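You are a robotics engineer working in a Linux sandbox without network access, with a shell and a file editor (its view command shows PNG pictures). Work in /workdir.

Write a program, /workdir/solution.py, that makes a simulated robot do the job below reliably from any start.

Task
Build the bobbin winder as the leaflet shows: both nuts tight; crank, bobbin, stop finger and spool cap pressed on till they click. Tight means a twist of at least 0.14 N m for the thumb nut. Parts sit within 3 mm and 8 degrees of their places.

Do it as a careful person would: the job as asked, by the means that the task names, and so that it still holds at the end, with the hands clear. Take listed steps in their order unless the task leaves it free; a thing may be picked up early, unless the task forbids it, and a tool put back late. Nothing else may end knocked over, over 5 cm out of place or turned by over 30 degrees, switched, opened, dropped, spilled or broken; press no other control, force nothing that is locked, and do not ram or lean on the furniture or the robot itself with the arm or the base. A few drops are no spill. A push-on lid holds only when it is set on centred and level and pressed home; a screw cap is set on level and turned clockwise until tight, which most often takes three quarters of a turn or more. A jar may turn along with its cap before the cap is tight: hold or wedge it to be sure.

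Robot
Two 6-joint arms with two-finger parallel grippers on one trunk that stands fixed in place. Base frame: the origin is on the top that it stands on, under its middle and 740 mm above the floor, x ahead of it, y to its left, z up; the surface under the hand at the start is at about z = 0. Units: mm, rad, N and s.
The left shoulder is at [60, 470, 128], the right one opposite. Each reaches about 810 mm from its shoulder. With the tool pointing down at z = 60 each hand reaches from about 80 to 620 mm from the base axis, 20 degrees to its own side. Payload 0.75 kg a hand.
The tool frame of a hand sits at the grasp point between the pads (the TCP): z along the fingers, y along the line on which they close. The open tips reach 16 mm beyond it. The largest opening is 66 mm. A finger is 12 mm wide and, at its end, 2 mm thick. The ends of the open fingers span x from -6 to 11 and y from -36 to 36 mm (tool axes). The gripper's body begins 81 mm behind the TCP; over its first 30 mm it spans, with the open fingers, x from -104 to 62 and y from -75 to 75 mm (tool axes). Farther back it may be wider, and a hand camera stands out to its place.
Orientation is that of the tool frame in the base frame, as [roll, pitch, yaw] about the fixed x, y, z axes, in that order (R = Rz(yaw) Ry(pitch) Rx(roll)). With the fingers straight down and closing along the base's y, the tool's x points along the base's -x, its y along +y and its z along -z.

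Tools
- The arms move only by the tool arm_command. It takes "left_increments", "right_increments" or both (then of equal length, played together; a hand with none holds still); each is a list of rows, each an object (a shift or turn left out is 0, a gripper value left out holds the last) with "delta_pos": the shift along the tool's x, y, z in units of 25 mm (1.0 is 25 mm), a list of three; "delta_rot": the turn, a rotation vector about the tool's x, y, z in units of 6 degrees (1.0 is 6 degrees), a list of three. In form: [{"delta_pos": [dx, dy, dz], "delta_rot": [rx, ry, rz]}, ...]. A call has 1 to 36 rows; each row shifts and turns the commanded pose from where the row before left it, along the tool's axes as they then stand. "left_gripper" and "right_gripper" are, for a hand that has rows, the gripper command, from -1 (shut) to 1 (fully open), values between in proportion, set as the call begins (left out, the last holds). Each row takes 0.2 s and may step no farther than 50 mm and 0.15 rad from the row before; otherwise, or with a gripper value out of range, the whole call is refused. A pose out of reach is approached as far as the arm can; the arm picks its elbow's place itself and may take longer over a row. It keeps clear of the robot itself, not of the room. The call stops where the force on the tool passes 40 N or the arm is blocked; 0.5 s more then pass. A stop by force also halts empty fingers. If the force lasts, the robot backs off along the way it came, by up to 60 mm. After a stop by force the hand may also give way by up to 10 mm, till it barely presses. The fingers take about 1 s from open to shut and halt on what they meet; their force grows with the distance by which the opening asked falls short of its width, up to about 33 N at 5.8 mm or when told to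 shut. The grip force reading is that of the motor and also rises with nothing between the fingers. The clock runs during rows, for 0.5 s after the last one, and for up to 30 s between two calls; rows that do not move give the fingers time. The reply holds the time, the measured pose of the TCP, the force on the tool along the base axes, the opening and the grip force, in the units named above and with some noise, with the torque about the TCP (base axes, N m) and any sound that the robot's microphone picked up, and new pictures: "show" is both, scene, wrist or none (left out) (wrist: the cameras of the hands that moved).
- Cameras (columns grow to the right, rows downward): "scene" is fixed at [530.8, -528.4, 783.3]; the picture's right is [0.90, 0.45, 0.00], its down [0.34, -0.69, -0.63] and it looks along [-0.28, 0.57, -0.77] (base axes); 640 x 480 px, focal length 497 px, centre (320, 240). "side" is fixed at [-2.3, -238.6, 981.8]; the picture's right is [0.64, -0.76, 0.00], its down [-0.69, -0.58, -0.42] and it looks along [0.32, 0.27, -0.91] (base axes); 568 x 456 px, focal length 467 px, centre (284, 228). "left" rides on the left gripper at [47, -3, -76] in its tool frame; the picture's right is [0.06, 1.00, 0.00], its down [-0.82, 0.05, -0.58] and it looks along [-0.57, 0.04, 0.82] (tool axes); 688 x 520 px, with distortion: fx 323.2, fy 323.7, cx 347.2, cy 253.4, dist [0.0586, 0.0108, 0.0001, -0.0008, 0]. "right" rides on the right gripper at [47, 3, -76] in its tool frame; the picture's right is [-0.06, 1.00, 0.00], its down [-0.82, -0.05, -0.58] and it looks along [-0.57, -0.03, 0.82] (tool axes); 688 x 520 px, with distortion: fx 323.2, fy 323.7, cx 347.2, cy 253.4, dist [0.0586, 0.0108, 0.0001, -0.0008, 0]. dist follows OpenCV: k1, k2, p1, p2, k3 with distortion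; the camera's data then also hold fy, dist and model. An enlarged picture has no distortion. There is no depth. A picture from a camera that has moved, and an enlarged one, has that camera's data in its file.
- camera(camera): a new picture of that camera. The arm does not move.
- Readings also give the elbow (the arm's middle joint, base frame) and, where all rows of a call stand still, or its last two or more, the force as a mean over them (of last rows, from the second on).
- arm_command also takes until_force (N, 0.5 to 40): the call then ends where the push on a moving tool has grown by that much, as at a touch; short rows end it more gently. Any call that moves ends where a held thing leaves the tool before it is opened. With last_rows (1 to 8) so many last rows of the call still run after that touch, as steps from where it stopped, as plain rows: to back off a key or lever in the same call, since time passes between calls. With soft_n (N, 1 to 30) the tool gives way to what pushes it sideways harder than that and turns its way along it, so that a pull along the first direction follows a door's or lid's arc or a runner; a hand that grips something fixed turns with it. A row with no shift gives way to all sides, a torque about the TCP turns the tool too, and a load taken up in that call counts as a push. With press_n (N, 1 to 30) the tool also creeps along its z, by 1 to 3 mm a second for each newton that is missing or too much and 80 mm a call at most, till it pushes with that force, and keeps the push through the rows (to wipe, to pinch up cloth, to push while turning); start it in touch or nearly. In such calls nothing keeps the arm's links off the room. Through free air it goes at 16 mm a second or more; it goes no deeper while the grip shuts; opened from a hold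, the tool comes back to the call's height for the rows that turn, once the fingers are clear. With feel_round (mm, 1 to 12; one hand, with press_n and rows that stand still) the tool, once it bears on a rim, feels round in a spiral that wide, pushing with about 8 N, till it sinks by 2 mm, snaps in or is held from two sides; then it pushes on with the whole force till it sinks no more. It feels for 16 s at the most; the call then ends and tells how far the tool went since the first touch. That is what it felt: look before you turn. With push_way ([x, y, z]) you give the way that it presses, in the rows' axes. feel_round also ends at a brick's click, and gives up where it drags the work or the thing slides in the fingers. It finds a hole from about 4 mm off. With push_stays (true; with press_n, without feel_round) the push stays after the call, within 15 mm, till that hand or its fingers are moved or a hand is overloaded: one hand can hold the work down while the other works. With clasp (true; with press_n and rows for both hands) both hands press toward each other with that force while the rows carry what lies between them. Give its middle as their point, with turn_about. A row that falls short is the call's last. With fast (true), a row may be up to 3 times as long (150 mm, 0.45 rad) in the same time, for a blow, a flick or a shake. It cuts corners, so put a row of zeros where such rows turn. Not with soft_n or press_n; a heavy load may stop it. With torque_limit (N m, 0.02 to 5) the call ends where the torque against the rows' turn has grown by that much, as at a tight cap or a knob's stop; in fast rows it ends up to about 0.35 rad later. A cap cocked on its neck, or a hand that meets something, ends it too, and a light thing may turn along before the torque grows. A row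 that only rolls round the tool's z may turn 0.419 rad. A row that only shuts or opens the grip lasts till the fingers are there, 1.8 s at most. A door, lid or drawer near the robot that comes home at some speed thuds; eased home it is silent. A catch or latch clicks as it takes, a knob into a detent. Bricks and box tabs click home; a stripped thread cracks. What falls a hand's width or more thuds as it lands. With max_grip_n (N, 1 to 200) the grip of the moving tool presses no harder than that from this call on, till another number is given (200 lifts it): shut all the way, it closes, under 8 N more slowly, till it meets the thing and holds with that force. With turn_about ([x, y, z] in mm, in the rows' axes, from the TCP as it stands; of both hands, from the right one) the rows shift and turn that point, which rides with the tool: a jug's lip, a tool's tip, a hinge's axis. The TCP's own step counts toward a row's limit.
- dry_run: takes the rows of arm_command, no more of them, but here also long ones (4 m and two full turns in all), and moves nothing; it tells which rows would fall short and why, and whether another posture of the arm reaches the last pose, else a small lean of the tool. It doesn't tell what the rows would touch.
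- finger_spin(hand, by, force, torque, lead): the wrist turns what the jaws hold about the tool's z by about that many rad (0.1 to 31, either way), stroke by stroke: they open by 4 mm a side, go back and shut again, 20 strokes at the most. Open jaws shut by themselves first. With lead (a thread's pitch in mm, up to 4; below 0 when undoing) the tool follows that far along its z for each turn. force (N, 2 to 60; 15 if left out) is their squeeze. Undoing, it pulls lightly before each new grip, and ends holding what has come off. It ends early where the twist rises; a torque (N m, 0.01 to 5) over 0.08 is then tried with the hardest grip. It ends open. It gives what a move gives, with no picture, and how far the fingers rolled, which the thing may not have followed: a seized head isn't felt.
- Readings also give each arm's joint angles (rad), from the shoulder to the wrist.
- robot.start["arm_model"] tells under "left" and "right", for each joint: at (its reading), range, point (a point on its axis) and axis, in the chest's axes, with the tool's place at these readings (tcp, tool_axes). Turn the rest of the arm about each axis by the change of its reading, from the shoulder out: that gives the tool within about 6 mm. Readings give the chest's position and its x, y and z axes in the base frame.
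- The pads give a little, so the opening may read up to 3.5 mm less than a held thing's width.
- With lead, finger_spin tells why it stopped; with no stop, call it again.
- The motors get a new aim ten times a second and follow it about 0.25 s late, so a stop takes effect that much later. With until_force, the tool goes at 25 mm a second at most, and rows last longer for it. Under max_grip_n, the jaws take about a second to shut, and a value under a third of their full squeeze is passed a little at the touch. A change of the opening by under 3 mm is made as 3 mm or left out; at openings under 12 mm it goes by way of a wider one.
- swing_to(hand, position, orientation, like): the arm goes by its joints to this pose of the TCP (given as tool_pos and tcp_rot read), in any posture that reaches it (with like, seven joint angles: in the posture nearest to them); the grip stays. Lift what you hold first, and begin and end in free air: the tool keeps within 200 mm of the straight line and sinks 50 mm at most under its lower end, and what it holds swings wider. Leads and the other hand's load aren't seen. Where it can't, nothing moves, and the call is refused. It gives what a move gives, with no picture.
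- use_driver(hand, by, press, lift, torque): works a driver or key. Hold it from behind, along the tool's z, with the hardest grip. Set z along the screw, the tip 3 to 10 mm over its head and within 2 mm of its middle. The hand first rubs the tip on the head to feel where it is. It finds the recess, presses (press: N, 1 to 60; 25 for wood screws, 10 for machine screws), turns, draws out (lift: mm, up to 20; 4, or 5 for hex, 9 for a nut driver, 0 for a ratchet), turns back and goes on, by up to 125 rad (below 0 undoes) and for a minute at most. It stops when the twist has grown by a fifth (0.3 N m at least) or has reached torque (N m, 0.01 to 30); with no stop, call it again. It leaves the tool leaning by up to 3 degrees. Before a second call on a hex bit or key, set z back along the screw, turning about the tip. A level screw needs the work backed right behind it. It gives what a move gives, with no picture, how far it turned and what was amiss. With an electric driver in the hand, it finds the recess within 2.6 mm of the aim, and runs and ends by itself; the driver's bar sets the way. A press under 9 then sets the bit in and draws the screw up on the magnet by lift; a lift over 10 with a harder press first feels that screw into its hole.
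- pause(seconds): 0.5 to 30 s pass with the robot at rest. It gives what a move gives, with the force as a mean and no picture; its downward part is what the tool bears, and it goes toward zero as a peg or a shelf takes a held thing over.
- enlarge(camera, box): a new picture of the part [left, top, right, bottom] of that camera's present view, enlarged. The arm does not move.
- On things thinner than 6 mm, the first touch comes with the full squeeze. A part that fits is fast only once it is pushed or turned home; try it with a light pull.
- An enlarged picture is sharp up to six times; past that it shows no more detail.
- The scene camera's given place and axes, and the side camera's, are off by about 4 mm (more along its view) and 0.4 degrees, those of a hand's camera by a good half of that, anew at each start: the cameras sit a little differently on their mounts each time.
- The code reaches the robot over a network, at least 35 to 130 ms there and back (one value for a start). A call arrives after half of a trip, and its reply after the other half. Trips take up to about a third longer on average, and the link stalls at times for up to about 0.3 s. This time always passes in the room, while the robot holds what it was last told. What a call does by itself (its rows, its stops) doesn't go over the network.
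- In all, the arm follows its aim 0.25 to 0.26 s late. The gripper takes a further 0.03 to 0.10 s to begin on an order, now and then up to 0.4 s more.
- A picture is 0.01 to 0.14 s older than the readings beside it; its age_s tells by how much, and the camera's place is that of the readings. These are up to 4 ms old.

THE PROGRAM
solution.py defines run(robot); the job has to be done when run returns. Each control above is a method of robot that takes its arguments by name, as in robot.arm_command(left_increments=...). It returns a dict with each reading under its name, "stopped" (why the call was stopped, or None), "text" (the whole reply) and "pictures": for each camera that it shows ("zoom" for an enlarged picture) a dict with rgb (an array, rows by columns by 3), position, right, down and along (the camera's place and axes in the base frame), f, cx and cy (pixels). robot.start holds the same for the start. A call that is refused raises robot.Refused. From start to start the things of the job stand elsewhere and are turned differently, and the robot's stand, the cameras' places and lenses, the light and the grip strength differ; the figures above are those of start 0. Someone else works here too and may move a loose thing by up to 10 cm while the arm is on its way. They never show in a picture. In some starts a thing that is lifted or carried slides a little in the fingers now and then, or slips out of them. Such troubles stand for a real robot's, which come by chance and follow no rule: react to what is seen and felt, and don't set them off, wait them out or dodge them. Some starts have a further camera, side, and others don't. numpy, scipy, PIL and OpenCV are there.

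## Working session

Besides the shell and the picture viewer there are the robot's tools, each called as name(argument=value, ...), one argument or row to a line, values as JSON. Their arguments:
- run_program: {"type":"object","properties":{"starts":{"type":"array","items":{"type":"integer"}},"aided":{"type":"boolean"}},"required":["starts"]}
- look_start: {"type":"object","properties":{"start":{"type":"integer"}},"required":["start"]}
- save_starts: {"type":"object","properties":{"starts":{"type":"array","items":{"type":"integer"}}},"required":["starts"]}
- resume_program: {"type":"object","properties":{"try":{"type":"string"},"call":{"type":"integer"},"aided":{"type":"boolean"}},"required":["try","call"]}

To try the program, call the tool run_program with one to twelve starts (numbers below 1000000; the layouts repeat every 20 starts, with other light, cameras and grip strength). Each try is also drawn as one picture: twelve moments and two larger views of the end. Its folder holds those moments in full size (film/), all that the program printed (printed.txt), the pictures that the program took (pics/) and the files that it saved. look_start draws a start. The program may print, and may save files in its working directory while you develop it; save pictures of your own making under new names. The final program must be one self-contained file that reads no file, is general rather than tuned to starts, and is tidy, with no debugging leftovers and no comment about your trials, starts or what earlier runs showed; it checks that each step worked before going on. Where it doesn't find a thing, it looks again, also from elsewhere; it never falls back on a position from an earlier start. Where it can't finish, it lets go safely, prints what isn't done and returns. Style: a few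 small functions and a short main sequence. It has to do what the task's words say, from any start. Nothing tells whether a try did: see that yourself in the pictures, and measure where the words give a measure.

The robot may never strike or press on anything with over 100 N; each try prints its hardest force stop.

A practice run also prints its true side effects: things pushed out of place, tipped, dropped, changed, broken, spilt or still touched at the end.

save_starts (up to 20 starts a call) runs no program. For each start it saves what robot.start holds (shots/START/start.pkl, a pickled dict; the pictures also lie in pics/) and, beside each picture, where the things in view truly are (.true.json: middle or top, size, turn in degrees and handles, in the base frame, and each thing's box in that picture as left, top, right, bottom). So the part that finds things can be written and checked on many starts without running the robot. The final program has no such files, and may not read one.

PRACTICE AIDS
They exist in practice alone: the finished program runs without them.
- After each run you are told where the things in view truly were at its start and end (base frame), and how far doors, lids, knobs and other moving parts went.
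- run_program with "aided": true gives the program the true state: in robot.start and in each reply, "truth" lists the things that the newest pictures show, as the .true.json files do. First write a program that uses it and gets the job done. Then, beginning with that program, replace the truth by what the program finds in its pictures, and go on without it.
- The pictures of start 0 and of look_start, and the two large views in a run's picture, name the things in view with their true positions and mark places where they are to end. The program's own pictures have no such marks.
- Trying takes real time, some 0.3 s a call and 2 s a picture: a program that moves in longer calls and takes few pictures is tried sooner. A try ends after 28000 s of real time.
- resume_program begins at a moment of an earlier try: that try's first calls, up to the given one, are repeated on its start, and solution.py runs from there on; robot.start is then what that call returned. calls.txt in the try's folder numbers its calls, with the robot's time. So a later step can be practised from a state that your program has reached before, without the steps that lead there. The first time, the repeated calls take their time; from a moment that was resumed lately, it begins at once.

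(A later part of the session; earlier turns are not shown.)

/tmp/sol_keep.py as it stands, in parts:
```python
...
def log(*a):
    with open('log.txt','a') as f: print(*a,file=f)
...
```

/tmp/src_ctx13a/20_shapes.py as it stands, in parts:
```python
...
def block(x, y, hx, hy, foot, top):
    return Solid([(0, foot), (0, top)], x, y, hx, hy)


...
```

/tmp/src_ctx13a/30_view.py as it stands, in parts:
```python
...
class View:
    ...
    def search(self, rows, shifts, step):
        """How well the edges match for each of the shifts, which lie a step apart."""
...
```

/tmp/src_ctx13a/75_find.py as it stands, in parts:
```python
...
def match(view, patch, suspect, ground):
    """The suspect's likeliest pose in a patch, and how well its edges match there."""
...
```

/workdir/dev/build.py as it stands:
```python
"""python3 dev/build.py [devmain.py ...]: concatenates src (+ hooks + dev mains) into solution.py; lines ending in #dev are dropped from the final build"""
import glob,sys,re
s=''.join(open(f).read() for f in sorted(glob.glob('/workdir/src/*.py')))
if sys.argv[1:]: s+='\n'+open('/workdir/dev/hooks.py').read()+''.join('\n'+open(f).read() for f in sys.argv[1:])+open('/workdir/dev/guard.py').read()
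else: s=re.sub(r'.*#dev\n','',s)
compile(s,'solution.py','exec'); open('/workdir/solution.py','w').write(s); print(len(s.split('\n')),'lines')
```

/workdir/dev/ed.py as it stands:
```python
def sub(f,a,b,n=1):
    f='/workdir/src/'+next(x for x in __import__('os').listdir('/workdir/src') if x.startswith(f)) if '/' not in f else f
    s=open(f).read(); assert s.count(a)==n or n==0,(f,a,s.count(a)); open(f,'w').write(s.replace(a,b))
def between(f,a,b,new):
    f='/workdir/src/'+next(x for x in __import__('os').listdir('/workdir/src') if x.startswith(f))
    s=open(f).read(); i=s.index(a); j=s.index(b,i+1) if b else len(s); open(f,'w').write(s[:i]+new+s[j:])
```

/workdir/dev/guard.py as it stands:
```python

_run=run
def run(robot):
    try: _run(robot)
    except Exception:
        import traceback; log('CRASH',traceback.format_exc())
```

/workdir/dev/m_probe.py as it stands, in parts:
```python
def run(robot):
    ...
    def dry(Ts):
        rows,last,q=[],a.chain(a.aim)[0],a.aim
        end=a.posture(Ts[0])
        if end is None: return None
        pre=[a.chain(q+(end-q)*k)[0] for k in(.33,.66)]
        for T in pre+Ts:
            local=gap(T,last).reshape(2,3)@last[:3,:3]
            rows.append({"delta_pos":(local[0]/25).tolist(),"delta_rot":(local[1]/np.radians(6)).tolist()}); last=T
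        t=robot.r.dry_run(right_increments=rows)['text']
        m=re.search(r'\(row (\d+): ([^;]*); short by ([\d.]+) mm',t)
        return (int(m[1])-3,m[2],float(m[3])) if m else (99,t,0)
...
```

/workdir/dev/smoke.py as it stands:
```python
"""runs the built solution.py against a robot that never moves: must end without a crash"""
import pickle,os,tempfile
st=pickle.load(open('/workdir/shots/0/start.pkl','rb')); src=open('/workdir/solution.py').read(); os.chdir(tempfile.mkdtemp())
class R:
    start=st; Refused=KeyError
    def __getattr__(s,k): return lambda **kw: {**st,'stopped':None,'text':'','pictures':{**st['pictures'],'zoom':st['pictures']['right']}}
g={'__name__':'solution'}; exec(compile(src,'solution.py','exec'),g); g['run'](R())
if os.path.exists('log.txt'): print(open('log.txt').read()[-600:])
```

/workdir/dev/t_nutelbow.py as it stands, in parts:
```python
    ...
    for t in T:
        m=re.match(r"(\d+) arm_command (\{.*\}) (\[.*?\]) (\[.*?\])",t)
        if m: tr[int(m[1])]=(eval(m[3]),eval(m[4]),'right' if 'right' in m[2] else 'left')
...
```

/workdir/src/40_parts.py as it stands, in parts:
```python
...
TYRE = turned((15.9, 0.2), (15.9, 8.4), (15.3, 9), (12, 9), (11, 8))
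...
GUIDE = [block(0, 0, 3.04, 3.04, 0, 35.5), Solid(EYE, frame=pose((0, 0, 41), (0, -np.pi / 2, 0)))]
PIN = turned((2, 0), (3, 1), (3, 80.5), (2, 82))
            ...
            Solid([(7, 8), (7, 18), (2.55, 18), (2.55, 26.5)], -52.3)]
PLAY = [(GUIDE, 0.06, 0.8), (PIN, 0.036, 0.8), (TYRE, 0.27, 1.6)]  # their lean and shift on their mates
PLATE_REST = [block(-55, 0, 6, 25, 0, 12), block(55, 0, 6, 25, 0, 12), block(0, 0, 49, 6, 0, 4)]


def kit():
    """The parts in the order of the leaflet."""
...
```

```bash
cd /workdir && awk '$1>=133 && $1<=141' runs/061_start153/trace.txt | sed 's/right_increments/r/;s/arm_command//' | cut -c1-190; echo; awk '$1>=171 && $1<=179' runs/061_start153/trace.txt | sed 's/right_increments/r/;s/arm_command//' | cut -c1-190; echo;  awk '$1>=764 && $1<=770' runs/061_start147/trace.txt | sed 's/right_increments/r/;s/arm_command//' | cut -c1-190; python3 -W ignore - <<'E'
import re,glob,numpy as np,collections
np.set_printoptions(precision=1,suppress=True,linewidth=200)
L=[]
for f in sorted(glob.glob('/workdir/runs/0[4-6]*_start*/log.txt')):
    name=None
    for l in open(f):
        w=l.split()
        if not w: continue
        if w[0]=='PLAN': name=re.match(r'PLAN (.*?) (left|right)',l)[1]
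        if w[0]=='grasp' and name:
            m=re.search(r'\[([^\]]*)\]',l); v=np.array(m[1].split(),float)
            L.append((v[2],np.hypot(*v[:2]),name,f.split('/')[-2]))
z=np.array([x[0] for x in L]); print(len(z),np.percentile(z,[0,1,5,25,50,75,95,99,100]))
print([(x[0],x[2],x[3][:3]+x[3][9:]) for x in sorted(L)[:24]])
E
```

```text
133  {'r': 4} [441.8, -28.6, 34.3] [0.86, 0.969, 0.0, 0.651, -0.005, 1.508, -2.086] [3.8, 3.0, 3.7] [-0.09, 0.13, -0.01] 32.8
134  {'r': 6} [440.6, -28.5, 23.1] [0.864, 0.965, 0.0, 0.698, -0.016, 1.461, -2.08] [-4.0, -5.4, 0.9] [0.1, -0.09, 0.02] 32.8
135  {'r': 1} [439.9, -29.3, 22.2] [0.864, 0.967, 0.0, 0.696, -0.016, 1.466, -2.08] [-4.2, -5.6, -2.3] [0.06, 0.02, 0.01] 32.8
136  {'r': 5} [440.1, -28.5, 24.9] [0.864, 0.965, 0.0, 0.689, -0.012, 1.471, -2.079] [-7.9, -9.9, -2.9] [0.14, -0.1, 0.03] 32.8
137  {'r': 5} [441.3, -27.3, 22.8] [0.864, 0.965, 0.0, 0.695, -0.014, 1.457, -2.077] [9.2, 9.3, 1.2] [0.04, 0.04, -0.02] 32.8
138  {'r': 5} [441.4, -28.5, 23.1] [0.862, 0.965, 0.0, 0.695, -0.014, 1.461, -2.077] [2.4, 2.8, -0.5] [0.16, -0.07, 0.0] 32.8
139  {'r': 5} [439.3, -29.7, 17.5] [0.864, 0.97, 0.0, 0.703, -0.014, 1.459, -2.077] [-9.3, -11.0, 0.8] [0.1, -0.06, 0.02] 32.8
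140  {'r': 1} [438.6, -30.7, 18.5] [0.864, 0.97, 0.0, 0.7, -0.014, 1.47, -2.077] [4.1, 6.3, 0.1] [-0.08, 0.12, 0.02] 32.8
141  {'r': 1, 'max_grip_n': 200, 'right_gripper': -1.0} [438.7, -30.4, 17.6] [0.864, 0.97, 0.0, 0.703, -0.014, 1.464, -2.077] [12.1, 13.7, 4.2] [-0.17, 0.2, -0.01] 27.0

171  {'r': 4} [442.3, -29.4, 34.3] [0.86, 0.97, 0.0, 0.651, -0.01, 1.508, -2.086] [2.9, 4.2, 5.2] [-0.2, 0.07, -0.02] 33.1
172  {'r': 6} [442.3, -31.1, 22.2] [0.859, 0.969, 0.0, 0.693, -0.012, 1.47, -2.079] [-11.2, -13.2, -0.3] [0.16, -0.16, 0.0] 33.1
173  {'r': 1} [442.5, -31.0, 23.2] [0.859, 0.969, 0.0, 0.689, -0.012, 1.47, -2.079] [-5.5, -5.3, -1.7] [0.09, -0.03, 0.03] 33.1
174  {'r': 5} [442.0, -28.5, 24.3] [0.862, 0.969, 0.0, 0.686, -0.014, 1.466, -2.079] [1.1, 0.1, -1.8] [0.02, -0.05, 0.0] 33.1
175  {'r': 5} [441.7, -28.6, 19.9] [0.862, 0.974, 0.0, 0.689, -0.014, 1.463, -2.079] [4.9, 4.3, 3.6] [-0.16, 0.17, 0.0] 33.1
176  {'r': 1} [441.8, -28.6, 21.9] [0.862, 0.974, 0.0, 0.682, -0.014, 1.47, -2.079] [-9.6, -11.6, -3.0] [0.19, -0.1, 0.04] 33.1
177  {'r': 1, 'max_grip_n': 200, 'right_gripper': -1.0} [442.0, -28.4, 22.3] [0.862, 0.974, 0.0, 0.681, -0.014, 1.47, -2.079] [-3.6, -3.6, 0.9] [0.02, 0.04, 0.02] 20.3
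178  {'r': 6} [442.1, -28.3, 43.4] [0.862, 0.963, 0.0, 0.632, -0.016, 1.527, -2.079] [-2.2, -2.4, -5.4] [0.19, -0.08, 0.01] 20.3
179  {'r': 36} [224.3, -40.3, 104.6] [1.218, 0.379, 0.0, 1.463, -0.028, 1.276, 2.395] [4.6, 13.0, 0.2] [-0.18, 0.08, 0.06] 20.3

764  {'r': 5} [211.3, -229.2, 32.8] [1.587, 0.073, 0.0, 2.581, -1.297, 0.939, -0.501] [-0.5, 2.3, 4.1] [-0.07, -0.17, -0.16] 25.7
765  {'r': 6} [212.5, -226.9, 24.3] [1.581, 0.112, 0.0, 2.59, -1.354, 0.92, -0.41] [-0.9, 0.7, 3.8] [0.01, -0.13, -0.01] 25.7
766  {'r': 1} [212.6, -226.9, 24.2] [1.581, 0.112, 0.0, 2.59, -1.354, 0.918, -0.41] [-1.9, -0.7, -1.0] [-0.06, -0.14, -0.16] 25.7
767  {'r': 5} [212.7, -227.1, 24.5] [1.583, 0.112, 0.0, 2.588, -1.353, 0.923, -0.415] [1.3, 0.3, -2.9] [-0.01, 0.24, 0.03] 25.7
768  {'r': 5} [211.8, -226.2, 26.2] [1.59, 0.11, 0.0, 2.588, -1.354, 0.932, -0.407] [0.9, -1.9, -0.5] [0.05, 0.29, 0.04] 25.7
769  {'r': 5} [211.9, -226.8, 23.9] [1.592, 0.122, 0.0, 2.587, -1.356, 0.934, -0.408] [2.2, -4.8, 14.6] [-0.26, 2.12, 0.06] 25.7
770  {'r': 1} [212.0, -226.8, 24.2] [1.592, 0.122, 0.0, 2.587, -1.356, 0.935, -0.408] [1.8, -5.4, 1.7] [0.06, 0.23, 0.09] 25.7
1436 [-5.6 -3.2 -1.8 -0.6  0.1  0.7  1.9  3.8  7. ]
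[(np.float64(-5.61), 'idler hub', '04792'), (np.float64(-5.5), 'thumb nut', '05199'), (np.float64(-5.09), 'bridge plate', '057113'), (np.float64(-4.99), 'thumb nut', '04779'), (np.float64(-4.44), 'idler hub', '04887'), (np.float64(-4.4), 'idler hub', '061153'), (np.float64(-4.32), 'bridge plate', '057115'), (np.float64(-4.05), 'idler hub', '061153'), (np.float64(-3.99), 'idler hub', '04792'), (np.float64(-3.93), 'bridge plate', '057119'), (np.float64(-3.68), 'spindle', '04186'), (np.float64(-3.64), 'idler hub', '04182'), (np.float64(-3.61), 'bridge plate', '04063'), (np.float64(-3.29), 'bridge plate', '058125'), (np.float64(-3.18), 'thread guide', '04181'), (np.float64(-3.14), 'thread guide', '04181'), (np.float64(-3.09), 'idler hub', '04792'), (np.float64(-3.02), 'bridge plate', '051109'), (np.float64(-2.92), 'spool pin', '058123'), (np.float64(-2.79), 'idler hub', '051109'), (np.float64(-2.71), 'thumb nut', '04072'), (np.float64(-2.65), 'thumb nut', '057119'), (np.float64(-2.59), 'spool pin', '061155'), (np.float64(-2.56), 'idler hub', '051107')]
```

```bash
cd /workdir && export OMP_NUM_THREADS=1 && python3 - <<'E'
exec(open('dev/ed.py').read())
l="PLAY = [(GUIDE, 0.06, 0.8), (PIN, 0.036, 0.8), (TYRE, 0.27, 1.6)]  # their lean and shift on their mates\n"
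sub('40',l,'')
sub('40',"PLATE_REST = [block(-55, 0, 6, 25, 0, 12), block(55, 0, 6, 25, 0, 12), block(0, 0, 49, 6, 0, 4)]\n","PLATE_REST = [block(-55, 0, 6, 25, 0, 12), block(55, 0, 6, 25, 0, 12), block(0, 0, 49, 6, 0, 4)]\n# How far some parts can lean and shift on their mates.\nPLAY = [(GUIDE, 0.06, 0.8), (PIN, 0.036, 0.8), (TYRE, 0.27, 1.6)]\n")
E
grep "CHECKPOINT 9" runs/061_start149/log.txt; echo /workdir/runs/061_start149/cp_9.pkl > dev/resume.txt; python3 dev/build.py dev/m_none.py && python3 -W ignore dev/smoke.py
```

```text
CHECKPOINT 9 889 clock 1432.8 03:28:46 cpu 152
2114 lines
Stopped: the base was not found
Not fitted: drive wheel, idler hub, rubber tyre, spindle, bridge plate, thumb nut, thumb nut, bobbin, crank, stop finger, thread guide, spool pin, felt pad, thread spool, spool cap
START 04:01:18
FAILED 24 the base was not found
END 0.0
```

resume_program(
  try="061_start149",
  call=889,
)

```text
start 149: the program ran to its end; ended at 1804 s after 248 calls; force stops 0; side effects: none; picture: runs/062_start149/film.png
truly, at the start (base frame, mm): drive wheel middle [101.0, -336.0, 24.0], turned -53.0 degrees; idler hub middle [432.0, 132.0, 7.0], turned -94.0 degrees; spindle middle [309.0, 69.0, 23.0], turned 159.0 degrees; bridge plate middle [365.0, -48.0, 16.0], turned -57.0 degrees; spool pin middle [357.0, 147.0, 49.0], turned -62.0 degrees; felt pad middle [309.0, 239.0, 20.0], turned -62.0 degrees; thread spool middle [229.0, 114.0, 26.0], turned -166.0 degrees; thread guide middle [333.0, 193.0, 32.0], turned -62.0 degrees; thumb nut middle [436.0, -274.0, 7.0], turned -139.0 degrees; thumb nut middle [282.0, -377.0, 7.0], turned 125.0 degrees; crank middle [361.0, -232.0, 8.0], turned -173.0 degrees; bobbin middle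 [420.0, 72.0, 6.0], turned 105.0 degrees; stop finger middle [45.0, -149.0, 6.0], turned -45.0 degrees; spool cap middle [180.0, -304.0, 6.0], turned -15.0 degrees; pin rest middle [333.0, 193.0, 13.0], turned -62.0 degrees; bridge rest middle [365.0, -47.0, 6.0], turned -57.0 degrees
truly, at the end (base frame, mm): drive wheel middle [202.0, -121.0, 42.0], turned -52.0 degrees; idler hub middle [201.0, -78.0, 25.0], turned -130.0 degrees; rubber tyre middle [201.0, -78.0, 26.0], turned -96.0 degrees; spindle middle [201.0, -53.0, 41.0], turned 148.0 degrees; bridge plate middle [202.0, -95.0, 38.0], turned -88.0 degrees; spool pin middle [230.0, 19.0, 57.0], turned -86.0 degrees; felt pad middle [230.0, 19.0, 32.0], turned 62.0 degrees; thread spool middle [231.0, 19.0, 60.0], turned 180.0 degrees; thread guide middle [245.0, -14.0, 40.0], turned -89.0 degrees; thumb nut middle [200.0, -25.0, 48.0], turned -139.0 degrees; thumb nut middle [204.0, -167.0, 48.0], turned 92.0 degrees; crank middle [203.0, -137.0, 73.0], turned -87.0 degrees; bobbin middle [201.0, -53.0, 56.0], turned 61.0 degrees; stop finger middle [228.0, -52.0, 56.0], turned -90.0 degrees; spool cap middle [230.0, 19.0, 93.0], turned 1.0 degrees; pin rest middle [334.0, 189.0, 13.0], turned -63.0 degrees
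The bobbin winder is built.
```

```bash
cd /workdir && export OMP_NUM_THREADS=1 && : > dev/resume.txt && cp -r src /tmp/src_ctx13b && rm -rf runs/0[0-2]*/pics runs/03*/pics; du -sh runs
```

```text
22G	runs
```

run_program(
  starts=[156,157,158,159,160,161,162,163,164,165,166,167],
)

```text
start 156: the program ran to its end; ended at 1771 s after 1126 calls; force stops 0; side effects: none; picture: runs/063_start156/film.png
truly, at the start (base frame, mm): drive wheel middle [287.0, -237.0, 24.0], turned 40.0 degrees; idler hub middle [54.0, 111.0, 7.0], turned -66.0 degrees; rubber tyre middle [196.0, 537.0, 5.0], turned 62.0 degrees; spindle middle [407.0, 308.0, 23.0], turned 87.0 degrees; bridge plate middle [343.0, 43.0, 16.0], turned -116.0 degrees; spool pin middle [306.0, 260.0, 49.0], turned -105.0 degrees; felt pad middle [334.0, 360.0, 20.0], turned -105.0 degrees; thread spool middle [210.0, 246.0, 26.0], turned -77.0 degrees; thread guide middle [320.0, 310.0, 32.0], turned -105.0 degrees; thumb nut middle [440.0, -180.0, 7.0], turned -65.0 degrees; thumb nut middle [213.0, -212.0, 7.0], turned 54.0 degrees; crank middle [440.0, -13.0, 8.0], turned 53.0 degrees; bobbin middle [429.0, 205.0, 6.0], turned -137.0 degrees; stop finger middle [183.0, -141.0, 6.0], turned 38.0 degrees; spool cap middle [394.0, -110.0, 6.0], turned -108.0 degrees; pin rest middle [320.0, 310.0, 13.0], turned -105.0 degrees
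truly, at the end (base frame, mm): drive wheel middle [199.0, 34.0, 42.0], turned 68.0 degrees; idler hub middle [199.0, 77.0, 25.0], turned -77.0 degrees; spindle middle [199.0, 103.0, 41.0], turned 39.0 degrees; bridge plate middle [199.0, 59.0, 38.0], turned -90.0 degrees; spool pin middle [231.0, 174.0, 57.0], turned -117.0 degrees; felt pad middle [232.0, 174.0, 32.0], turned -15.0 degrees; thread spool middle [232.0, 174.0, 60.0], turned -77.0 degrees; thread guide middle [245.0, 141.0, 40.0], turned -91.0 degrees; thumb nut middle [199.0, 131.0, 48.0], turned -44.0 degrees; thumb nut middle [199.0, -11.0, 48.0], turned 41.0 degrees; crank middle [199.0, 18.0, 73.0], turned -90.0 degrees; bobbin middle [199.0, 103.0, 56.0], turned -167.0 degrees; stop finger middle [227.0, 103.0, 56.0], turned -91.0 degrees; spool cap middle [231.0, 174.0, 93.0], turned -34.0 degrees; pin rest middle [320.0, 309.0, 13.0], turned -106.0 degrees; winder base middle [213.0, 79.0, 29.0], turned -90.0 degrees
The bobbin winder is built.

start 157: the program ran to its end; ended at 1812 s after 1179 calls; force stops 0; side effects: none; picture: runs/063_start157/film.png
truly, at the start (base frame, mm): drive wheel middle [250.0, -286.0, 24.0], turned 59.0 degrees; idler hub middle [433.0, 114.0, 7.0], turned 17.0 degrees; rubber tyre middle [209.0, 312.0, 5.0], turned -79.0 degrees; spindle middle [81.0, 259.0, 23.0], turned 59.0 degrees; bridge plate middle [324.0, 66.0, 16.0], turned -80.0 degrees; spool pin middle [338.0, 198.0, 49.0], turned -91.0 degrees; felt pad middle [341.0, 302.0, 20.0], turned -91.0 degrees; thread spool middle [165.0, 249.0, 26.0], turned -14.0 degrees; thread guide middle [340.0, 250.0, 32.0], turned -91.0 degrees; thumb nut middle [284.0, -217.0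, 7.0], turned -43.0 degrees; thumb nut middle [328.0, -141.0, 7.0], turned -67.0 degrees; crank middle [410.0, -10.0, 8.0], turned 132.0 degrees; bobbin middle [426.0, 271.0, 6.0], turned 7.0 degrees; stop finger middle [77.0, 11.0, 6.0], turned -61.0 degrees; spool cap middle [434.0, -134.0, 6.0], turned -43.0 degrees; bridge rest middle [323.0, 67.0, 6.0], turned -80.0 degrees
truly, at the end (base frame, mm): drive wheel middle [203.0, 32.0, 42.0], turned 88.0 degrees; idler hub middle [203.0, 75.0, 25.0], turned -10.0 degrees; rubber tyre middle [203.0, 75.0, 26.0], turned -130.0 degrees; spindle middle [203.0, 100.0, 41.0], turned 65.0 degrees; bridge plate middle [203.0, 57.0, 38.0], turned -90.0 degrees; spool pin middle [235.0, 172.0, 57.0], turned -107.0 degrees; felt pad middle [235.0, 171.0, 32.0], turned 15.0 degrees; thread spool middle [235.0, 171.0, 60.0], turned -14.0 degrees; thread guide middle [249.0, 138.0, 40.0], turned -90.0 degrees; thumb nut middle [203.0, -13.0, 48.0], turned -70.0 degrees; thumb nut middle [203.0, 129.0, 48.0], turned -28.0 degrees; crank middle [203.0, 16.0, 73.0], turned -90.0 degrees; bobbin middle [203.0, 100.0, 56.0], turned -25.0 degrees; stop finger middle [231.0, 101.0, 56.0], turned -91.0 degrees; spool cap middle [235.0, 172.0, 93.0], turned 0.0 degrees; pin rest middle [339.0, 250.0, 13.0], turned -91.0 degrees
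The bobbin winder is built.

start 158: the program ran to its end; ended at 1718 s after 1150 calls; force stops 0; side effects: none; picture: runs/063_start158/film.png
truly, at the start (base frame, mm): drive wheel middle [312.0, -199.0, 24.0], turned 116.0 degrees; idler hub middle [87.0, 213.0, 7.0], turned 146.0 degrees; rubber tyre middle [220.0, 285.0, 5.0], turned 114.0 degrees; spindle middle [457.0, 310.0, 23.0], turned -71.0 degrees; bridge plate middle [318.0, -29.0, 16.0], turned -93.0 degrees; spool pin middle [337.0, 102.0, 49.0], turned -99.0 degrees; felt pad middle [353.0, 204.0, 20.0], turned -99.0 degrees; thread spool middle [223.0, 410.0, 26.0], turned 107.0 degrees; thread guide middle [345.0, 153.0, 32.0], turned -99.0 degrees; thumb nut middle [216.0, -354.0, 7.0], turned -35.0 degrees; thumb nut middle [398.0, -192.0, 7.0], turned -36.0 degrees; crank middle [155.0, -222.0, 8.0], turned 125.0 degrees; bobbin middle [508.0, 280.0, 6.0], turned 28.0 degrees; stop finger middle [403.0, -19.0, 6.0], turned 121.0 degrees; spool cap middle [446.0, -291.0, 6.0], turned 110.0 degrees; pin rest middle [345.0, 153.0, 13.0], turned -99.0 degrees
truly, at the end (base frame, mm): drive wheel middle [203.0, -61.0, 42.0], turned 147.0 degrees; idler hub middle [203.0, -18.0, 25.0], turned 147.0 degrees; rubber tyre middle [203.0, -18.0, 26.0], turned 87.0 degrees; spindle middle [202.0, 7.0, 41.0], turned -146.0 degrees; bridge plate middle [203.0, -36.0, 38.0], turned -90.0 degrees; spool pin middle [234.0, 79.0, 57.0], turned -108.0 degrees; felt pad middle [235.0, 78.0, 32.0], turned 17.0 degrees; thread spool middle [235.0, 78.0, 60.0], turned 61.0 degrees; thread guide middle [248.0, 45.0, 40.0], turned -90.0 degrees; thumb nut middle [203.0, -107.0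, 48.0], turned -20.0 degrees; thumb nut middle [203.0, 35.0, 48.0], turned -85.0 degrees; crank middle [203.0, -77.0, 73.0], turned -90.0 degrees; bobbin middle [202.0, 7.0, 56.0], turned 59.0 degrees; stop finger middle [230.0, 7.0, 56.0], turned -91.0 degrees; spool cap middle [234.0, 79.0, 93.0], turned 154.0 degrees; pin rest middle [345.0, 152.0, 13.0], turned -99.0 degrees
rubber tyre: the rubber tyre is not where it was
crank: the crank is not where it was
The bobbin winder is built.

start 159: the program ran to its end; ended at 1736 s after 1123 calls; force stops 0; side effects: none; picture: runs/063_start159/film.png
truly, at the start (base frame, mm): drive wheel middle [78.0, -255.0, 24.0], turned 152.0 degrees; idler hub middle [443.0, 161.0, 7.0], turned 19.0 degrees; rubber tyre middle [83.0, 211.0, 5.0], turned 174.0 degrees; spindle middle [384.0, 211.0, 23.0], turned -7.0 degrees; bridge plate middle [396.0, 1.0, 16.0], turned -101.0 degrees; spool pin middle [312.0, 248.0, 49.0], turned -70.0 degrees; felt pad middle [276.0, 346.0, 20.0], turned -70.0 degrees; thread spool middle [499.0, 312.0, 26.0], turned -140.0 degrees; thread guide middle [294.0, 297.0, 32.0], turned -70.0 degrees; thumb nut middle [487.0, -14.0, 7.0], turned -80.0 degrees; thumb nut middle [185.0, -102.0, 7.0], turned -166.0 degrees; crank middle [267.0, -263.0, 8.0], turned 21.0 degrees; bobbin middle [379.0, 438.0, 6.0], turned -30.0 degrees; stop finger middle [246.0, -145.0, 6.0], turned -30.0 degrees; spool cap middle [291.0, -374.0, 6.0], turned 16.0 degrees; bridge rest middle [396.0, 2.0, 6.0], turned -101.0 degrees
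truly, at the end (base frame, mm): drive wheel middle [248.0, -7.0, 42.0], turned 124.0 degrees; idler hub middle [247.0, 36.0, 25.0], turned -12.0 degrees; rubber tyre middle [247.0, 36.0, 26.0], turned -173.0 degrees; spindle middle [247.0, 62.0, 41.0], turned -33.0 degrees; bridge plate middle [248.0, 19.0, 38.0], turned -89.0 degrees; spool pin middle [278.0, 133.0, 57.0], turned -92.0 degrees; felt pad middle [278.0, 133.0, 32.0], turned -134.0 degrees; thread spool middle [278.0, 133.0, 60.0], turned 176.0 degrees; thread guide middle [292.0, 100.0, 40.0], turned -89.0 degrees; thumb nut middle [246.0, 90.0, 48.0], turned 167.0 degrees; thumb nut middle [248.0, -52.0, 48.0], turned 152.0 degrees; crank middle [248.0, -23.0, 73.0], turned -90.0 degrees; bobbin middle [247.0, 62.0, 56.0], turned -104.0 degrees; stop finger middle [274.0, 62.0, 56.0], turned -90.0 degrees; spool cap middle [278.0, 133.0, 93.0], turned 93.0 degrees; pin rest middle [298.0, 290.0, 13.0], turned -71.0 degrees
The bobbin winder is built.

start 160: the program ran to its end; ended at 1625 s after 1081 calls; force stops 0; side effects: none; picture: runs/063_start160/film.png
truly, at the start (base frame, mm): drive wheel middle [409.0, -213.0, 24.0], turned -56.0 degrees; idler hub middle [338.0, 364.0, 7.0], turned 83.0 degrees; rubber tyre middle [362.0, 229.0, 5.0], turned -157.0 degrees; spindle middle [430.0, 352.0, 23.0], turned 24.0 degrees; bridge plate middle [338.0, -53.0, 16.0], turned -100.0 degrees; spool pin middle [296.0, 150.0, 49.0], turned -89.0 degrees; felt pad middle [294.0, 254.0, 20.0], turned -89.0 degrees; thread spool middle [203.0, 394.0, 26.0], turned -97.0 degrees; thread guide middle [295.0, 202.0, 32.0], turned -89.0 degrees; thumb nut middle [481.0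, -251.0, 7.0], turned 100.0 degrees; thumb nut middle [267.0, -340.0, 7.0], turned 145.0 degrees; crank middle [185.0, -277.0, 8.0], turned 6.0 degrees; bobbin middle [325.0, 68.0, 6.0], turned 76.0 degrees; stop finger middle [277.0, -193.0, 6.0], turned -72.0 degrees; spool cap middle [59.0, -181.0, 6.0], turned -130.0 degrees; bridge rest middle [338.0, -52.0, 6.0], turned -100.0 degrees
truly, at the end (base frame, mm): drive wheel middle [203.0, -70.0, 42.0], turned -7.0 degrees; idler hub middle [202.0, -27.0, 25.0], turned 12.0 degrees; rubber tyre middle [202.0, -27.0, 26.0], turned 163.0 degrees; spindle middle [202.0, -1.0, 41.0], turned -30.0 degrees; bridge plate middle [203.0, -43.0, 38.0], turned -89.0 degrees; spool pin middle [232.0, 71.0, 57.0], turned -84.0 degrees; felt pad middle [232.0, 70.0, 32.0], turned 32.0 degrees; thread spool middle [232.0, 70.0, 60.0], turned -127.0 degrees; thread guide middle [247.0, 38.0, 40.0], turned -88.0 degrees; thumb nut middle [201.0, 27.0, 48.0], turned -85.0 degrees; thumb nut middle [204.0, -115.0, 48.0], turned 109.0 degrees; crank middle [204.0, -86.0, 73.0], turned -88.0 degrees; bobbin middle [202.0, -1.0, 56.0], turned 61.0 degrees; stop finger middle [229.0, -1.0, 56.0], turned -90.0 degrees; spool cap middle [232.0, 71.0, 93.0], turned -145.0 degrees; pin rest middle [297.0, 198.0, 13.0], turned -89.0 degrees
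The bobbin winder is built.

start 161: the program ran to its end; ended at 1803 s after 1144 calls; force stops 0; side effects: none; picture: runs/063_start161/film.png
truly, at the start (base frame, mm): drive wheel middle [405.0, -365.0, 24.0], turned -83.0 degrees; idler hub middle [133.0, 292.0, 7.0], turned 68.0 degrees; rubber tyre middle [193.0, 203.0, 5.0], turned -76.0 degrees; spindle middle [443.0, 161.0, 23.0], turned -126.0 degrees; bridge plate middle [366.0, 75.0, 16.0], turned -88.0 degrees; spool pin middle [347.0, 249.0, 49.0], turned -85.0 degrees; felt pad middle [338.0, 353.0, 20.0], turned -85.0 degrees; thread spool middle [440.0, 271.0, 26.0], turned -18.0 degrees; thread guide middle [343.0, 301.0, 32.0], turned -85.0 degrees; thumb nut middle [106.0, -141.0, 7.0], turned 42.0 degrees; thumb nut middle [427.0, -126.0, 7.0], turned 151.0 degrees; crank middle [459.0, -55.0, 8.0], turned -8.0 degrees; bobbin middle [467.0, -3.0, 6.0], turned -31.0 degrees; stop finger middle [242.0, -160.0, 6.0], turned -108.0 degrees; spool cap middle [331.0, -250.0, 6.0], turned -41.0 degrees; pin rest middle [343.0, 301.0, 13.0], turned -85.0 degrees
truly, at the end (base frame, mm): drive wheel middle [253.0, -11.0, 42.0], turned -37.0 degrees; rubber tyre middle [253.0, 33.0, 26.0], turned -99.0 degrees; spindle middle [253.0, 57.0, 41.0], turned -152.0 degrees; bridge plate middle [254.0, 14.0, 38.0], turned -90.0 degrees; spool pin middle [284.0, 129.0, 57.0], turned -104.0 degrees; felt pad middle [284.0, 129.0, 32.0], turned -150.0 degrees; thread spool middle [284.0, 129.0, 60.0], turned -45.0 degrees; thread guide middle [298.0, 96.0, 40.0], turned -89.0 degrees; thumb nut middle [254.0, -56.0, 48.0], turned -23.0 degrees; thumb nut middle [253.0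, 86.0, 48.0], turned 172.0 degrees; crank middle [253.0, -27.0, 73.0], turned -90.0 degrees; bobbin middle [253.0, 57.0, 56.0], turned 0.0 degrees; stop finger middle [280.0, 57.0, 56.0], turned -85.0 degrees; spool cap middle [284.0, 129.0, 93.0], turned 16.0 degrees; pin rest middle [342.0, 300.0, 13.0], turned -85.0 degrees; bridge rest middle [365.0, 76.0, 6.0], turned -88.0 degrees
The bobbin winder is built.

start 162: the program ran to its end; ended at 1979 s after 1305 calls; force stops 0; side effects: none; picture: runs/063_start162/film.png
truly, at the start (base frame, mm): drive wheel middle [424.0, -408.0, 24.0], turned 165.0 degrees; idler hub middle [376.0, -52.0, 7.0], turned 179.0 degrees; rubber tyre middle [429.0, -37.0, 5.0], turned -53.0 degrees; spindle middle [290.0, 199.0, 23.0], turned -159.0 degrees; bridge plate middle [372.0, -198.0, 16.0], turned -64.0 degrees; spool pin middle [357.0, 36.0, 49.0], turned -89.0 degrees; felt pad middle [356.0, 140.0, 20.0], turned -89.0 degrees; thread spool middle [252.0, 135.0, 26.0], turned 22.0 degrees; thread guide middle [356.0, 88.0, 32.0], turned -89.0 degrees; thumb nut middle [199.0, -506.0, 7.0], turned 75.0 degrees; thumb nut middle [105.0, -160.0, 7.0], turned 3.0 degrees; crank middle [329.0, -433.0, 8.0], turned -150.0 degrees; bobbin middle [184.0, 230.0, 6.0], turned -6.0 degrees; stop finger middle [227.0, -334.0, 6.0], turned -83.0 degrees; spool cap middle [255.0, -420.0, 6.0], turned -151.0 degrees; pin rest middle [356.0, 88.0, 13.0], turned -89.0 degrees
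truly, at the end (base frame, mm): drive wheel middle [204.0, -167.0, 42.0], turned -150.0 degrees; idler hub middle [203.0, -124.0, 25.0], turned 44.0 degrees; rubber tyre middle [203.0, -124.0, 26.0], turned -24.0 degrees; spindle middle [203.0, -98.0, 41.0], turned 148.0 degrees; bridge plate middle [204.0, -140.0, 38.0], turned -89.0 degrees; spool pin middle [233.0, -26.0, 57.0], turned -104.0 degrees; felt pad middle [233.0, -26.0, 32.0], turned -134.0 degrees; thread spool middle [233.0, -26.0, 60.0], turned 9.0 degrees; thread guide middle [248.0, -59.0, 40.0], turned -87.0 degrees; thumb nut middle [205.0, -212.0, 48.0], turned 108.0 degrees; thumb nut middle [202.0, -70.0, 48.0], turned -25.0 degrees; crank middle [204.0, -182.0, 73.0], turned -89.0 degrees; bobbin middle [203.0, -98.0, 56.0], turned -20.0 degrees; stop finger middle [230.0, -98.0, 56.0], turned -88.0 degrees; spool cap middle [233.0, -26.0, 93.0], turned -106.0 degrees; bridge rest middle [372.0, -197.0, 6.0], turned -64.0 degrees
The bobbin winder is built.

start 163: the program ran to its end; ended at 1668 s after 1105 calls; force stops 0; side effects: none; picture: runs/063_start163/film.png
truly, at the start (base frame, mm): drive wheel middle [444.0, -398.0, 24.0], turned -63.0 degrees; idler hub middle [469.0, 110.0, 7.0], turned -45.0 degrees; rubber tyre middle [179.0, 83.0, 5.0], turned -136.0 degrees; spindle middle [328.0, 304.0, 23.0], turned -13.0 degrees; bridge plate middle [406.0, -43.0, 16.0], turned -90.0 degrees; spool pin middle [407.0, 93.0, 49.0], turned -85.0 degrees; felt pad middle [398.0, 197.0, 20.0], turned -85.0 degrees; thread spool middle [123.0, -12.0, 26.0], turned 86.0 degrees; thread guide middle [403.0, 145.0, 32.0], turned -85.0 degrees; thumb nut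 middle [230.0, -403.0, 7.0], turned -140.0 degrees; thumb nut middle [389.0, -325.0, 7.0], turned 85.0 degrees; crank middle [92.0, -240.0, 8.0], turned -53.0 degrees; bobbin middle [371.0, -164.0, 6.0], turned 36.0 degrees; stop finger middle [259.0, -286.0, 6.0], turned 79.0 degrees; spool cap middle [447.0, -267.0, 6.0], turned 103.0 degrees; pin rest middle [403.0, 145.0, 13.0], turned -85.0 degrees
truly, at the end (base frame, mm): drive wheel middle [254.0, -117.0, 42.0], turned -18.0 degrees; idler hub middle [254.0, -74.0, 25.0], turned -80.0 degrees; rubber tyre middle [254.0, -74.0, 26.0], turned -140.0 degrees; spindle middle [253.0, -48.0, 41.0], turned -59.0 degrees; bridge plate middle [254.0, -91.0, 38.0], turned -90.0 degrees; spool pin middle [285.0, 23.0, 57.0], turned -102.0 degrees; felt pad middle [285.0, 23.0, 32.0], turned -134.0 degrees; thread spool middle [285.0, 23.0, 60.0], turned 102.0 degrees; thread guide middle [299.0, -10.0, 40.0], turned -89.0 degrees; thumb nut middle [254.0, -162.0, 48.0], turned -102.0 degrees; thumb nut middle [253.0, -20.0, 48.0], turned 43.0 degrees; crank middle [254.0, -133.0, 73.0], turned -91.0 degrees; bobbin middle [253.0, -48.0, 56.0], turned 65.0 degrees; stop finger middle [281.0, -48.0, 56.0], turned -91.0 degrees; spool cap middle [285.0, 23.0, 93.0], turned -169.0 degrees; pin rest middle [404.0, 145.0, 13.0], turned -84.0 degrees
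idler hub: the fingers missed the idler hub
idler hub: the idler hub is not where it was
The bobbin winder is built.

start 164: the program ran to its end; ended at 1784 s after 1223 calls; force stops 0; side effects: none; picture: runs/063_start164/film.png
truly, at the start (base frame, mm): drive wheel middle [183.0, -165.0, 24.0], turned -143.0 degrees; idler hub middle [332.0, 287.0, 7.0], turned -74.0 degrees; rubber tyre middle [246.0, 416.0, 5.0], turned 3.0 degrees; spindle middle [92.0, 273.0, 23.0], turned -128.0 degrees; bridge plate middle [305.0, 46.0, 16.0], turned -104.0 degrees; spool pin middle [236.0, 242.0, 49.0], turned -106.0 degrees; felt pad middle [266.0, 342.0, 20.0], turned -106.0 degrees; thread spool middle [156.0, 319.0, 26.0], turned 134.0 degrees; thread guide middle [251.0, 292.0, 32.0], turned -106.0 degrees; thumb nut middle [150.0, -367.0, 7.0], turned 90.0 degrees; thumb nut middle [195.0, -250.0, 7.0], turned 89.0 degrees; crank middle [305.0, -91.0, 8.0], turned -33.0 degrees; bobbin middle [327.0, 232.0, 6.0], turned 144.0 degrees; stop finger middle [196.0, -336.0, 6.0], turned -59.0 degrees; spool cap middle [-27.0, -82.0, 6.0], turned 71.0 degrees; leaflet middle [518.0, 12.0, 133.0], turned -92.0 degrees
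truly, at the end (base frame, mm): drive wheel middle [156.0, -14.0, 42.0], turned -128.0 degrees; idler hub middle [156.0, 30.0, 25.0], turned -124.0 degrees; rubber tyre middle [156.0, 30.0, 26.0], turned -77.0 degrees; spindle middle [156.0, 55.0, 41.0], turned -127.0 degrees; bridge plate middle [156.0, 12.0, 38.0], turned -90.0 degrees; spool pin middle [188.0, 126.0, 57.0], turned -129.0 degrees; felt pad middle [188.0, 126.0, 32.0], turned -165.0 degrees; thread spool middle [188.0, 125.0, 60.0], turned 119.0 degrees; thread guide middle [202.0, 93.0, 40.0], turned -90.0 degrees; thumb nut middle [156.0, 83.0, 48.0], turned -26.0 degrees; thumb nut middle [156.0, -59.0, 48.0], turned 94.0 degrees; crank middle [156.0, -29.0, 73.0], turned -89.0 degrees; bobbin middle [156.0, 55.0, 56.0], turned 115.0 degrees; stop finger middle [183.0, 55.0, 56.0], turned -88.0 degrees; spool cap middle [188.0, 126.0, 93.0], turned 71.0 degrees; pin rest middle [252.0, 290.0, 13.0], turned -106.0 degrees
crank: the crank is not where it was
The bobbin winder is built.

start 165: the program ran to its end; ended at 1650 s after 1091 calls; force stops 0; side effects: none; picture: runs/063_start165/film.png
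truly, at the start (base frame, mm): drive wheel middle [154.0, -146.0, 24.0], turned -42.0 degrees; idler hub middle [109.0, 216.0, 7.0], turned -63.0 degrees; rubber tyre middle [366.0, 39.0, 5.0], turned -74.0 degrees; spindle middle [447.0, 327.0, 23.0], turned -20.0 degrees; bridge plate middle [451.0, -51.0, 16.0], turned -102.0 degrees; spool pin middle [246.0, 121.0, 49.0], turned -118.0 degrees; felt pad middle [295.0, 213.0, 20.0], turned -118.0 degrees; thread spool middle [252.0, 341.0, 26.0], turned -132.0 degrees; thread guide middle [270.0, 167.0, 32.0], turned -118.0 degrees; thumb nut middle [371.0, -157.0, 7.0], turned 141.0 degrees; thumb nut middle [351.0, -269.0, 7.0], turned -50.0 degrees; crank middle [414.0, -374.0, 8.0], turned 126.0 degrees; bobbin middle [369.0, 171.0, 6.0], turned -102.0 degrees; stop finger middle [152.0, -353.0, 6.0], turned -44.0 degrees; spool cap middle [209.0, -272.0, 6.0], turned 122.0 degrees; winder base middle [270.0, -70.0, 29.0], turned -90.0 degrees
truly, at the end (base frame, mm): drive wheel middle [246.0, -110.0, 42.0], turned -60.0 degrees; idler hub middle [246.0, -67.0, 25.0], turned -63.0 degrees; rubber tyre middle [246.0, -67.0, 26.0], turned -61.0 degrees; spindle middle [246.0, -41.0, 41.0], turned -80.0 degrees; bridge plate middle [246.0, -84.0, 38.0], turned -91.0 degrees; spool pin middle [279.0, 30.0, 57.0], turned -123.0 degrees; felt pad middle [279.0, 29.0, 32.0], turned 29.0 degrees; thread spool middle [279.0, 29.0, 60.0], turned -163.0 degrees; thread guide middle [293.0, -4.0, 40.0], turned -90.0 degrees; thumb nut middle [247.0, -13.0, 48.0], turned 164.0 degrees; thumb nut middle [245.0, -155.0, 48.0], turned -33.0 degrees; crank middle [246.0, -126.0, 73.0], turned -90.0 degrees; bobbin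 middle [246.0, -41.0, 56.0], turned -145.0 degrees; stop finger middle [274.0, -42.0, 56.0], turned -88.0 degrees; spool cap middle [279.0, 29.0, 93.0], turned -13.0 degrees; pin rest middle [272.0, 164.0, 13.0], turned -118.0 degrees
bobbin: the bobbin is not where it was
The bobbin winder is built.

start 166: the program ran to its end; ended at 1646 s after 1086 calls; force stops 0; side effects: none; picture: runs/063_start166/film.png
truly, at the start (base frame, mm): drive wheel middle [200.0, -366.0, 24.0], turned 61.0 degrees; idler hub middle [250.0, 251.0, 7.0], turned -20.0 degrees; rubber tyre middle [206.0, 186.0, 5.0], turned 107.0 degrees; spindle middle [397.0, 27.0, 23.0], turned -168.0 degrees; bridge plate middle [291.0, -60.0, 16.0], turned -76.0 degrees; spool pin middle [304.0, 76.0, 49.0], turned -86.0 degrees; felt pad middle [296.0, 180.0, 20.0], turned -86.0 degrees; thread spool middle [85.0, 149.0, 26.0], turned -137.0 degrees; thread guide middle [300.0, 128.0, 32.0], turned -86.0 degrees; thumb nut middle [385.0, -180.0, 7.0], turned -36.0 degrees; thumb nut middle [259.0, -215.0, 7.0], turned 132.0 degrees; crank middle [348.0, -355.0, 8.0], turned -112.0 degrees; bobbin middle [304.0, 237.0, 6.0], turned 50.0 degrees; stop finger middle [255.0, -297.0, 6.0], turned -87.0 degrees; spool cap middle [373.0, 104.0, 6.0], turned -149.0 degrees; pin rest middle [300.0, 128.0, 13.0], turned -86.0 degrees
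truly, at the end (base frame, mm): drive wheel middle [153.0, -73.0, 42.0], turned 105.0 degrees; idler hub middle [152.0, -30.0, 25.0], turned -52.0 degrees; rubber tyre middle [152.0, -30.0, 26.0], turned 91.0 degrees; spindle middle [152.0, -4.0, 41.0], turned -149.0 degrees; bridge plate middle [153.0, -47.0, 38.0], turned -89.0 degrees; spool pin middle [183.0, 67.0, 57.0], turned -103.0 degrees; felt pad middle [183.0, 67.0, 32.0], turned 44.0 degrees; thread spool middle [183.0, 67.0, 60.0], turned -120.0 degrees; thread guide middle [197.0, 34.0, 40.0], turned -90.0 degrees; thumb nut middle [151.0, 23.0, 48.0], turned -78.0 degrees; thumb nut middle [154.0, -119.0, 48.0], turned 158.0 degrees; crank middle [154.0, -89.0, 73.0], turned -88.0 degrees; bobbin middle [152.0, -4.0, 56.0], turned 23.0 degrees; stop finger middle [179.0, -4.0, 56.0], turned -90.0 degrees; spool cap middle [183.0, 67.0, 93.0], turned -179.0 degrees; pin rest middle [297.0, 128.0, 13.0], turned -86.0 degrees
The bobbin winder is built.

start 167: the program ran to its end; ended at 1630 s after 1064 calls; force stops 1, the hardest at 40 N; side effects: none; picture: runs/063_start167/film.png
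truly, at the start (base frame, mm): drive wheel middle [273.0, -411.0, 24.0], turned -28.0 degrees; idler hub middle [461.0, 238.0, 7.0], turned 114.0 degrees; rubber tyre middle [205.0, 328.0, 5.0], turned -120.0 degrees; spindle middle [326.0, 246.0, 23.0], turned -100.0 degrees; bridge plate middle [383.0, 69.0, 16.0], turned -87.0 degrees; spool pin middle [394.0, 209.0, 49.0], turned -92.0 degrees; felt pad middle [398.0, 313.0, 20.0], turned -92.0 degrees; thread spool middle [463.0, 437.0, 26.0], turned -65.0 degrees; thread guide middle [396.0, 261.0, 32.0], turned -92.0 degrees; thumb nut middle [150.0, -71.0, 7.0], turned 68.0 degrees; thumb nut middle [382.0, -239.0, 7.0], turned 37.0 degrees; crank middle [216.0, -213.0, 8.0], turned -85.0 degrees; bobbin middle [259.0, 250.0, 6.0], turned -51.0 degrees; stop finger middle [98.0, -298.0, 6.0], turned 23.0 degrees; spool cap middle [402.0, -77.0, 6.0], turned -22.0 degrees; pin rest middle [396.0, 261.0, 13.0], turned -92.0 degrees
truly, at the end (base frame, mm): drive wheel middle [255.0, -14.0, 42.0], turned 20.0 degrees; idler hub middle [255.0, 29.0, 25.0], turned 61.0 degrees; rubber tyre middle [255.0, 29.0, 26.0], turned -171.0 degrees; spindle middle [255.0, 55.0, 41.0], turned -124.0 degrees; bridge plate middle [255.0, 11.0, 38.0], turned -90.0 degrees; spool pin middle [287.0, 126.0, 57.0], turned -118.0 degrees; felt pad middle [287.0, 125.0, 32.0], turned -151.0 degrees; thread spool middle [287.0, 125.0, 60.0], turned -126.0 degrees; thread guide middle [301.0, 93.0, 40.0], turned -90.0 degrees; thumb nut middle [254.0, -59.0, 48.0], turned 29.0 degrees; thumb nut middle [255.0, 83.0, 48.0], turned 50.0 degrees; crank middle [255.0, -30.0, 73.0], turned -90.0 degrees; bobbin middle [255.0,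 55.0, 56.0], turned -85.0 degrees; stop finger middle [282.0, 55.0, 56.0], turned -90.0 degrees; spool cap middle [287.0, 126.0, 93.0], turned 142.0 degrees; pin rest middle [398.0, 260.0, 13.0], turned -93.0 degrees
spindle: stopped in row 1 (left hand): the force on the tool passed its limit at 40 N (the readings are from after the stop); the commanded pose is now the measured one
crank: the fingers did not get to the crank
The bobbin winder is built.
```

```bash
cd /workdir && awk '/PLAN idler hub/{f=1} /PLAN rubber/{f=0} f' runs/063_start163/log.txt | grep -v dry | cut -c1-140 | head -12; echo; grep -B5 -A6 "TROUBLE.*40 N" runs/063_start167/log.txt | grep -v dry| cut -c1-150; python3 -W ignore - <<'E'
import re,glob,numpy as np,collections
np.set_printoptions(precision=1,suppress=True,linewidth=200)
P=[]
for f in sorted(glob.glob('/workdir/runs/0[4-6]*_start*/log.txt')):
    name=None; seq=[]
    for l in open(f):
        w=l.split()
        if not w: continue
        if w[0]=='PLAN': name=re.match(r'PLAN (.*?) (left|right)',l)[1]
        if name=='stop finger':
            if w[0]=='inspect':
                m=re.search(r'\[([^\]]*)\]',l); v=np.array(m[1].split(),float); seq.append(('i',v[2],v[5]))
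            if w[0]=='turned': seq.append(('t',))
    if len(seq)>=2 and seq[-1][0]=='i' and seq[-2][0]=='i': P.append((seq[-2][2],seq[-1][2],len(seq),f.split('/')[-2]))
a=np.array([p[:3] for p in P]); print(len(a),'before',np.percentile(a[:,0],[0,5,50,95,100]),'after',np.percentile(a[:,1],[0,5,50,95,100]),'change',np.percentile(a[:,1]-a[:,0],[0,5,25,50,75,95,100]),np.bincount(a[:,2].astype(int)))
print([(float(p[0]),float(p[1]),p[3][:3]+p[3][9:]) for p in P if abs(p[1])>3.5 or abs(p[1]-p[0])>2.5])
E
```

```text
PLAN idler hub left 128 seated yaw 315 285 lean 9
  seen 135 [ 0.65 -1.15 -3.04 -0.7  -0.65  0.  ] score 0.78 share 0.70
  grasp [-2.46  1.05 -3.22  0.59  0.37  0.3 ] width 27.0
TROUBLE 142 the fingers missed the idler hub (array([471.5 , 111.01,   0.79]), 27.0)
PLAN idler hub left 145 seated yaw 45 240 lean 9
  seen 151 [10.53 -1.89  4.29  0.02 -0.01 -0.  ] score 0.04 share 0.12
TROUBLE 151 the idler hub is not where it was (array([473.79, 111.7 ,  36.05]), 33.0)
  found idler hub 0.78 [488.67  62.09  -1.65] tilt 0
PLAN idler hub left 159 seated yaw 300 285 lean 9
  seen 164 [-0.15 -1.09 -3.45 -0.87 -0.41  0.  ] score 0.78 share 0.75
  grasp [-2.   -0.46 -0.42  0.18 -0.06  0.14] width 20.8
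  held 175 [-2.03  0.12  0.26 -0.2  -0.82  0.  ] tilt 0.3 share 0.81 0.81 pinch [ 0.15  0.09 11.14]

  held 203 [ 0.04  0.01 -0.6   0.03  0.05 -0.03] tilt 0.2 share 0.86 0.73 pinch [ 5.05 -0.01 10.69]
  base 204 [-0.06  0.15  0.13 -0.18 -0.16  0.01] share 0.69
   engage True 214 [-0.12 -0.49 -5.66  0.56  0.02 -0.1 ] F [-0.6  2.6  0.5] w 16.8
   down lead 14.0 215 [ -0.24  -0.58 -13.39   0.06   0.34  -0.  ] F [-1.   0.5  6.3] w 16.8
   call 217 arm_command | clock: 345.9 / left joints allow a turn about the tool's z of: [2.793, -3.142] / stops so far: 1, the hardest at 40 N / stop
TROUBLE 217 stopped in row 1 (left hand): the force on the tool passed its limit at 40 N (the readings are from after the stop); the commanded pose is
  base 223 [ 0.27 -0.15  0.03 -0.24 -0.01 -0.02] share 0.72
  inspect 224 [-0.39 -0.21  0.16 -0.02 -0.08 -0.  ] score 0.64 share 0.85
CHECKPOINT 3 224 clock 352.5 04:39:34 cpu 76
PLAN bridge plate left 224 seated yaw 273 270 lean -0
  seen 229 [ 0.04  0.49  0.64  0.1  -0.07  0.11] score 0.95 share 0.88
  grasp [-0.69 -1.03  1.6  -0.18 -0.1  -0.27] width 27.2
88 before [-3.4 -2.   0.6  3.2  4. ] after [-6.4 -2.8 -0.5  3.2  4. ] change [-6.  -2.7 -1.5 -0.7  0.2  1.   2. ] [ 0  0 61 13  3  0  4  1  0  2  2  0  1  0  0  0  0  0  0  0  0  0  1]
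[(3.98, 3.64, '04065'), (3.89, 0.88, '04186'), (1.28, -1.28, '051108'), (0.91, -2.56, '057119'), (-0.45, -6.43, '057120'), (0.83, -2.24, '058126'), (-2.28, -3.66, '058128'), (2.89, 4.05, '061152'), (1.36, -1.44, '061154'), (3.2, 4.04, '063161')]
```

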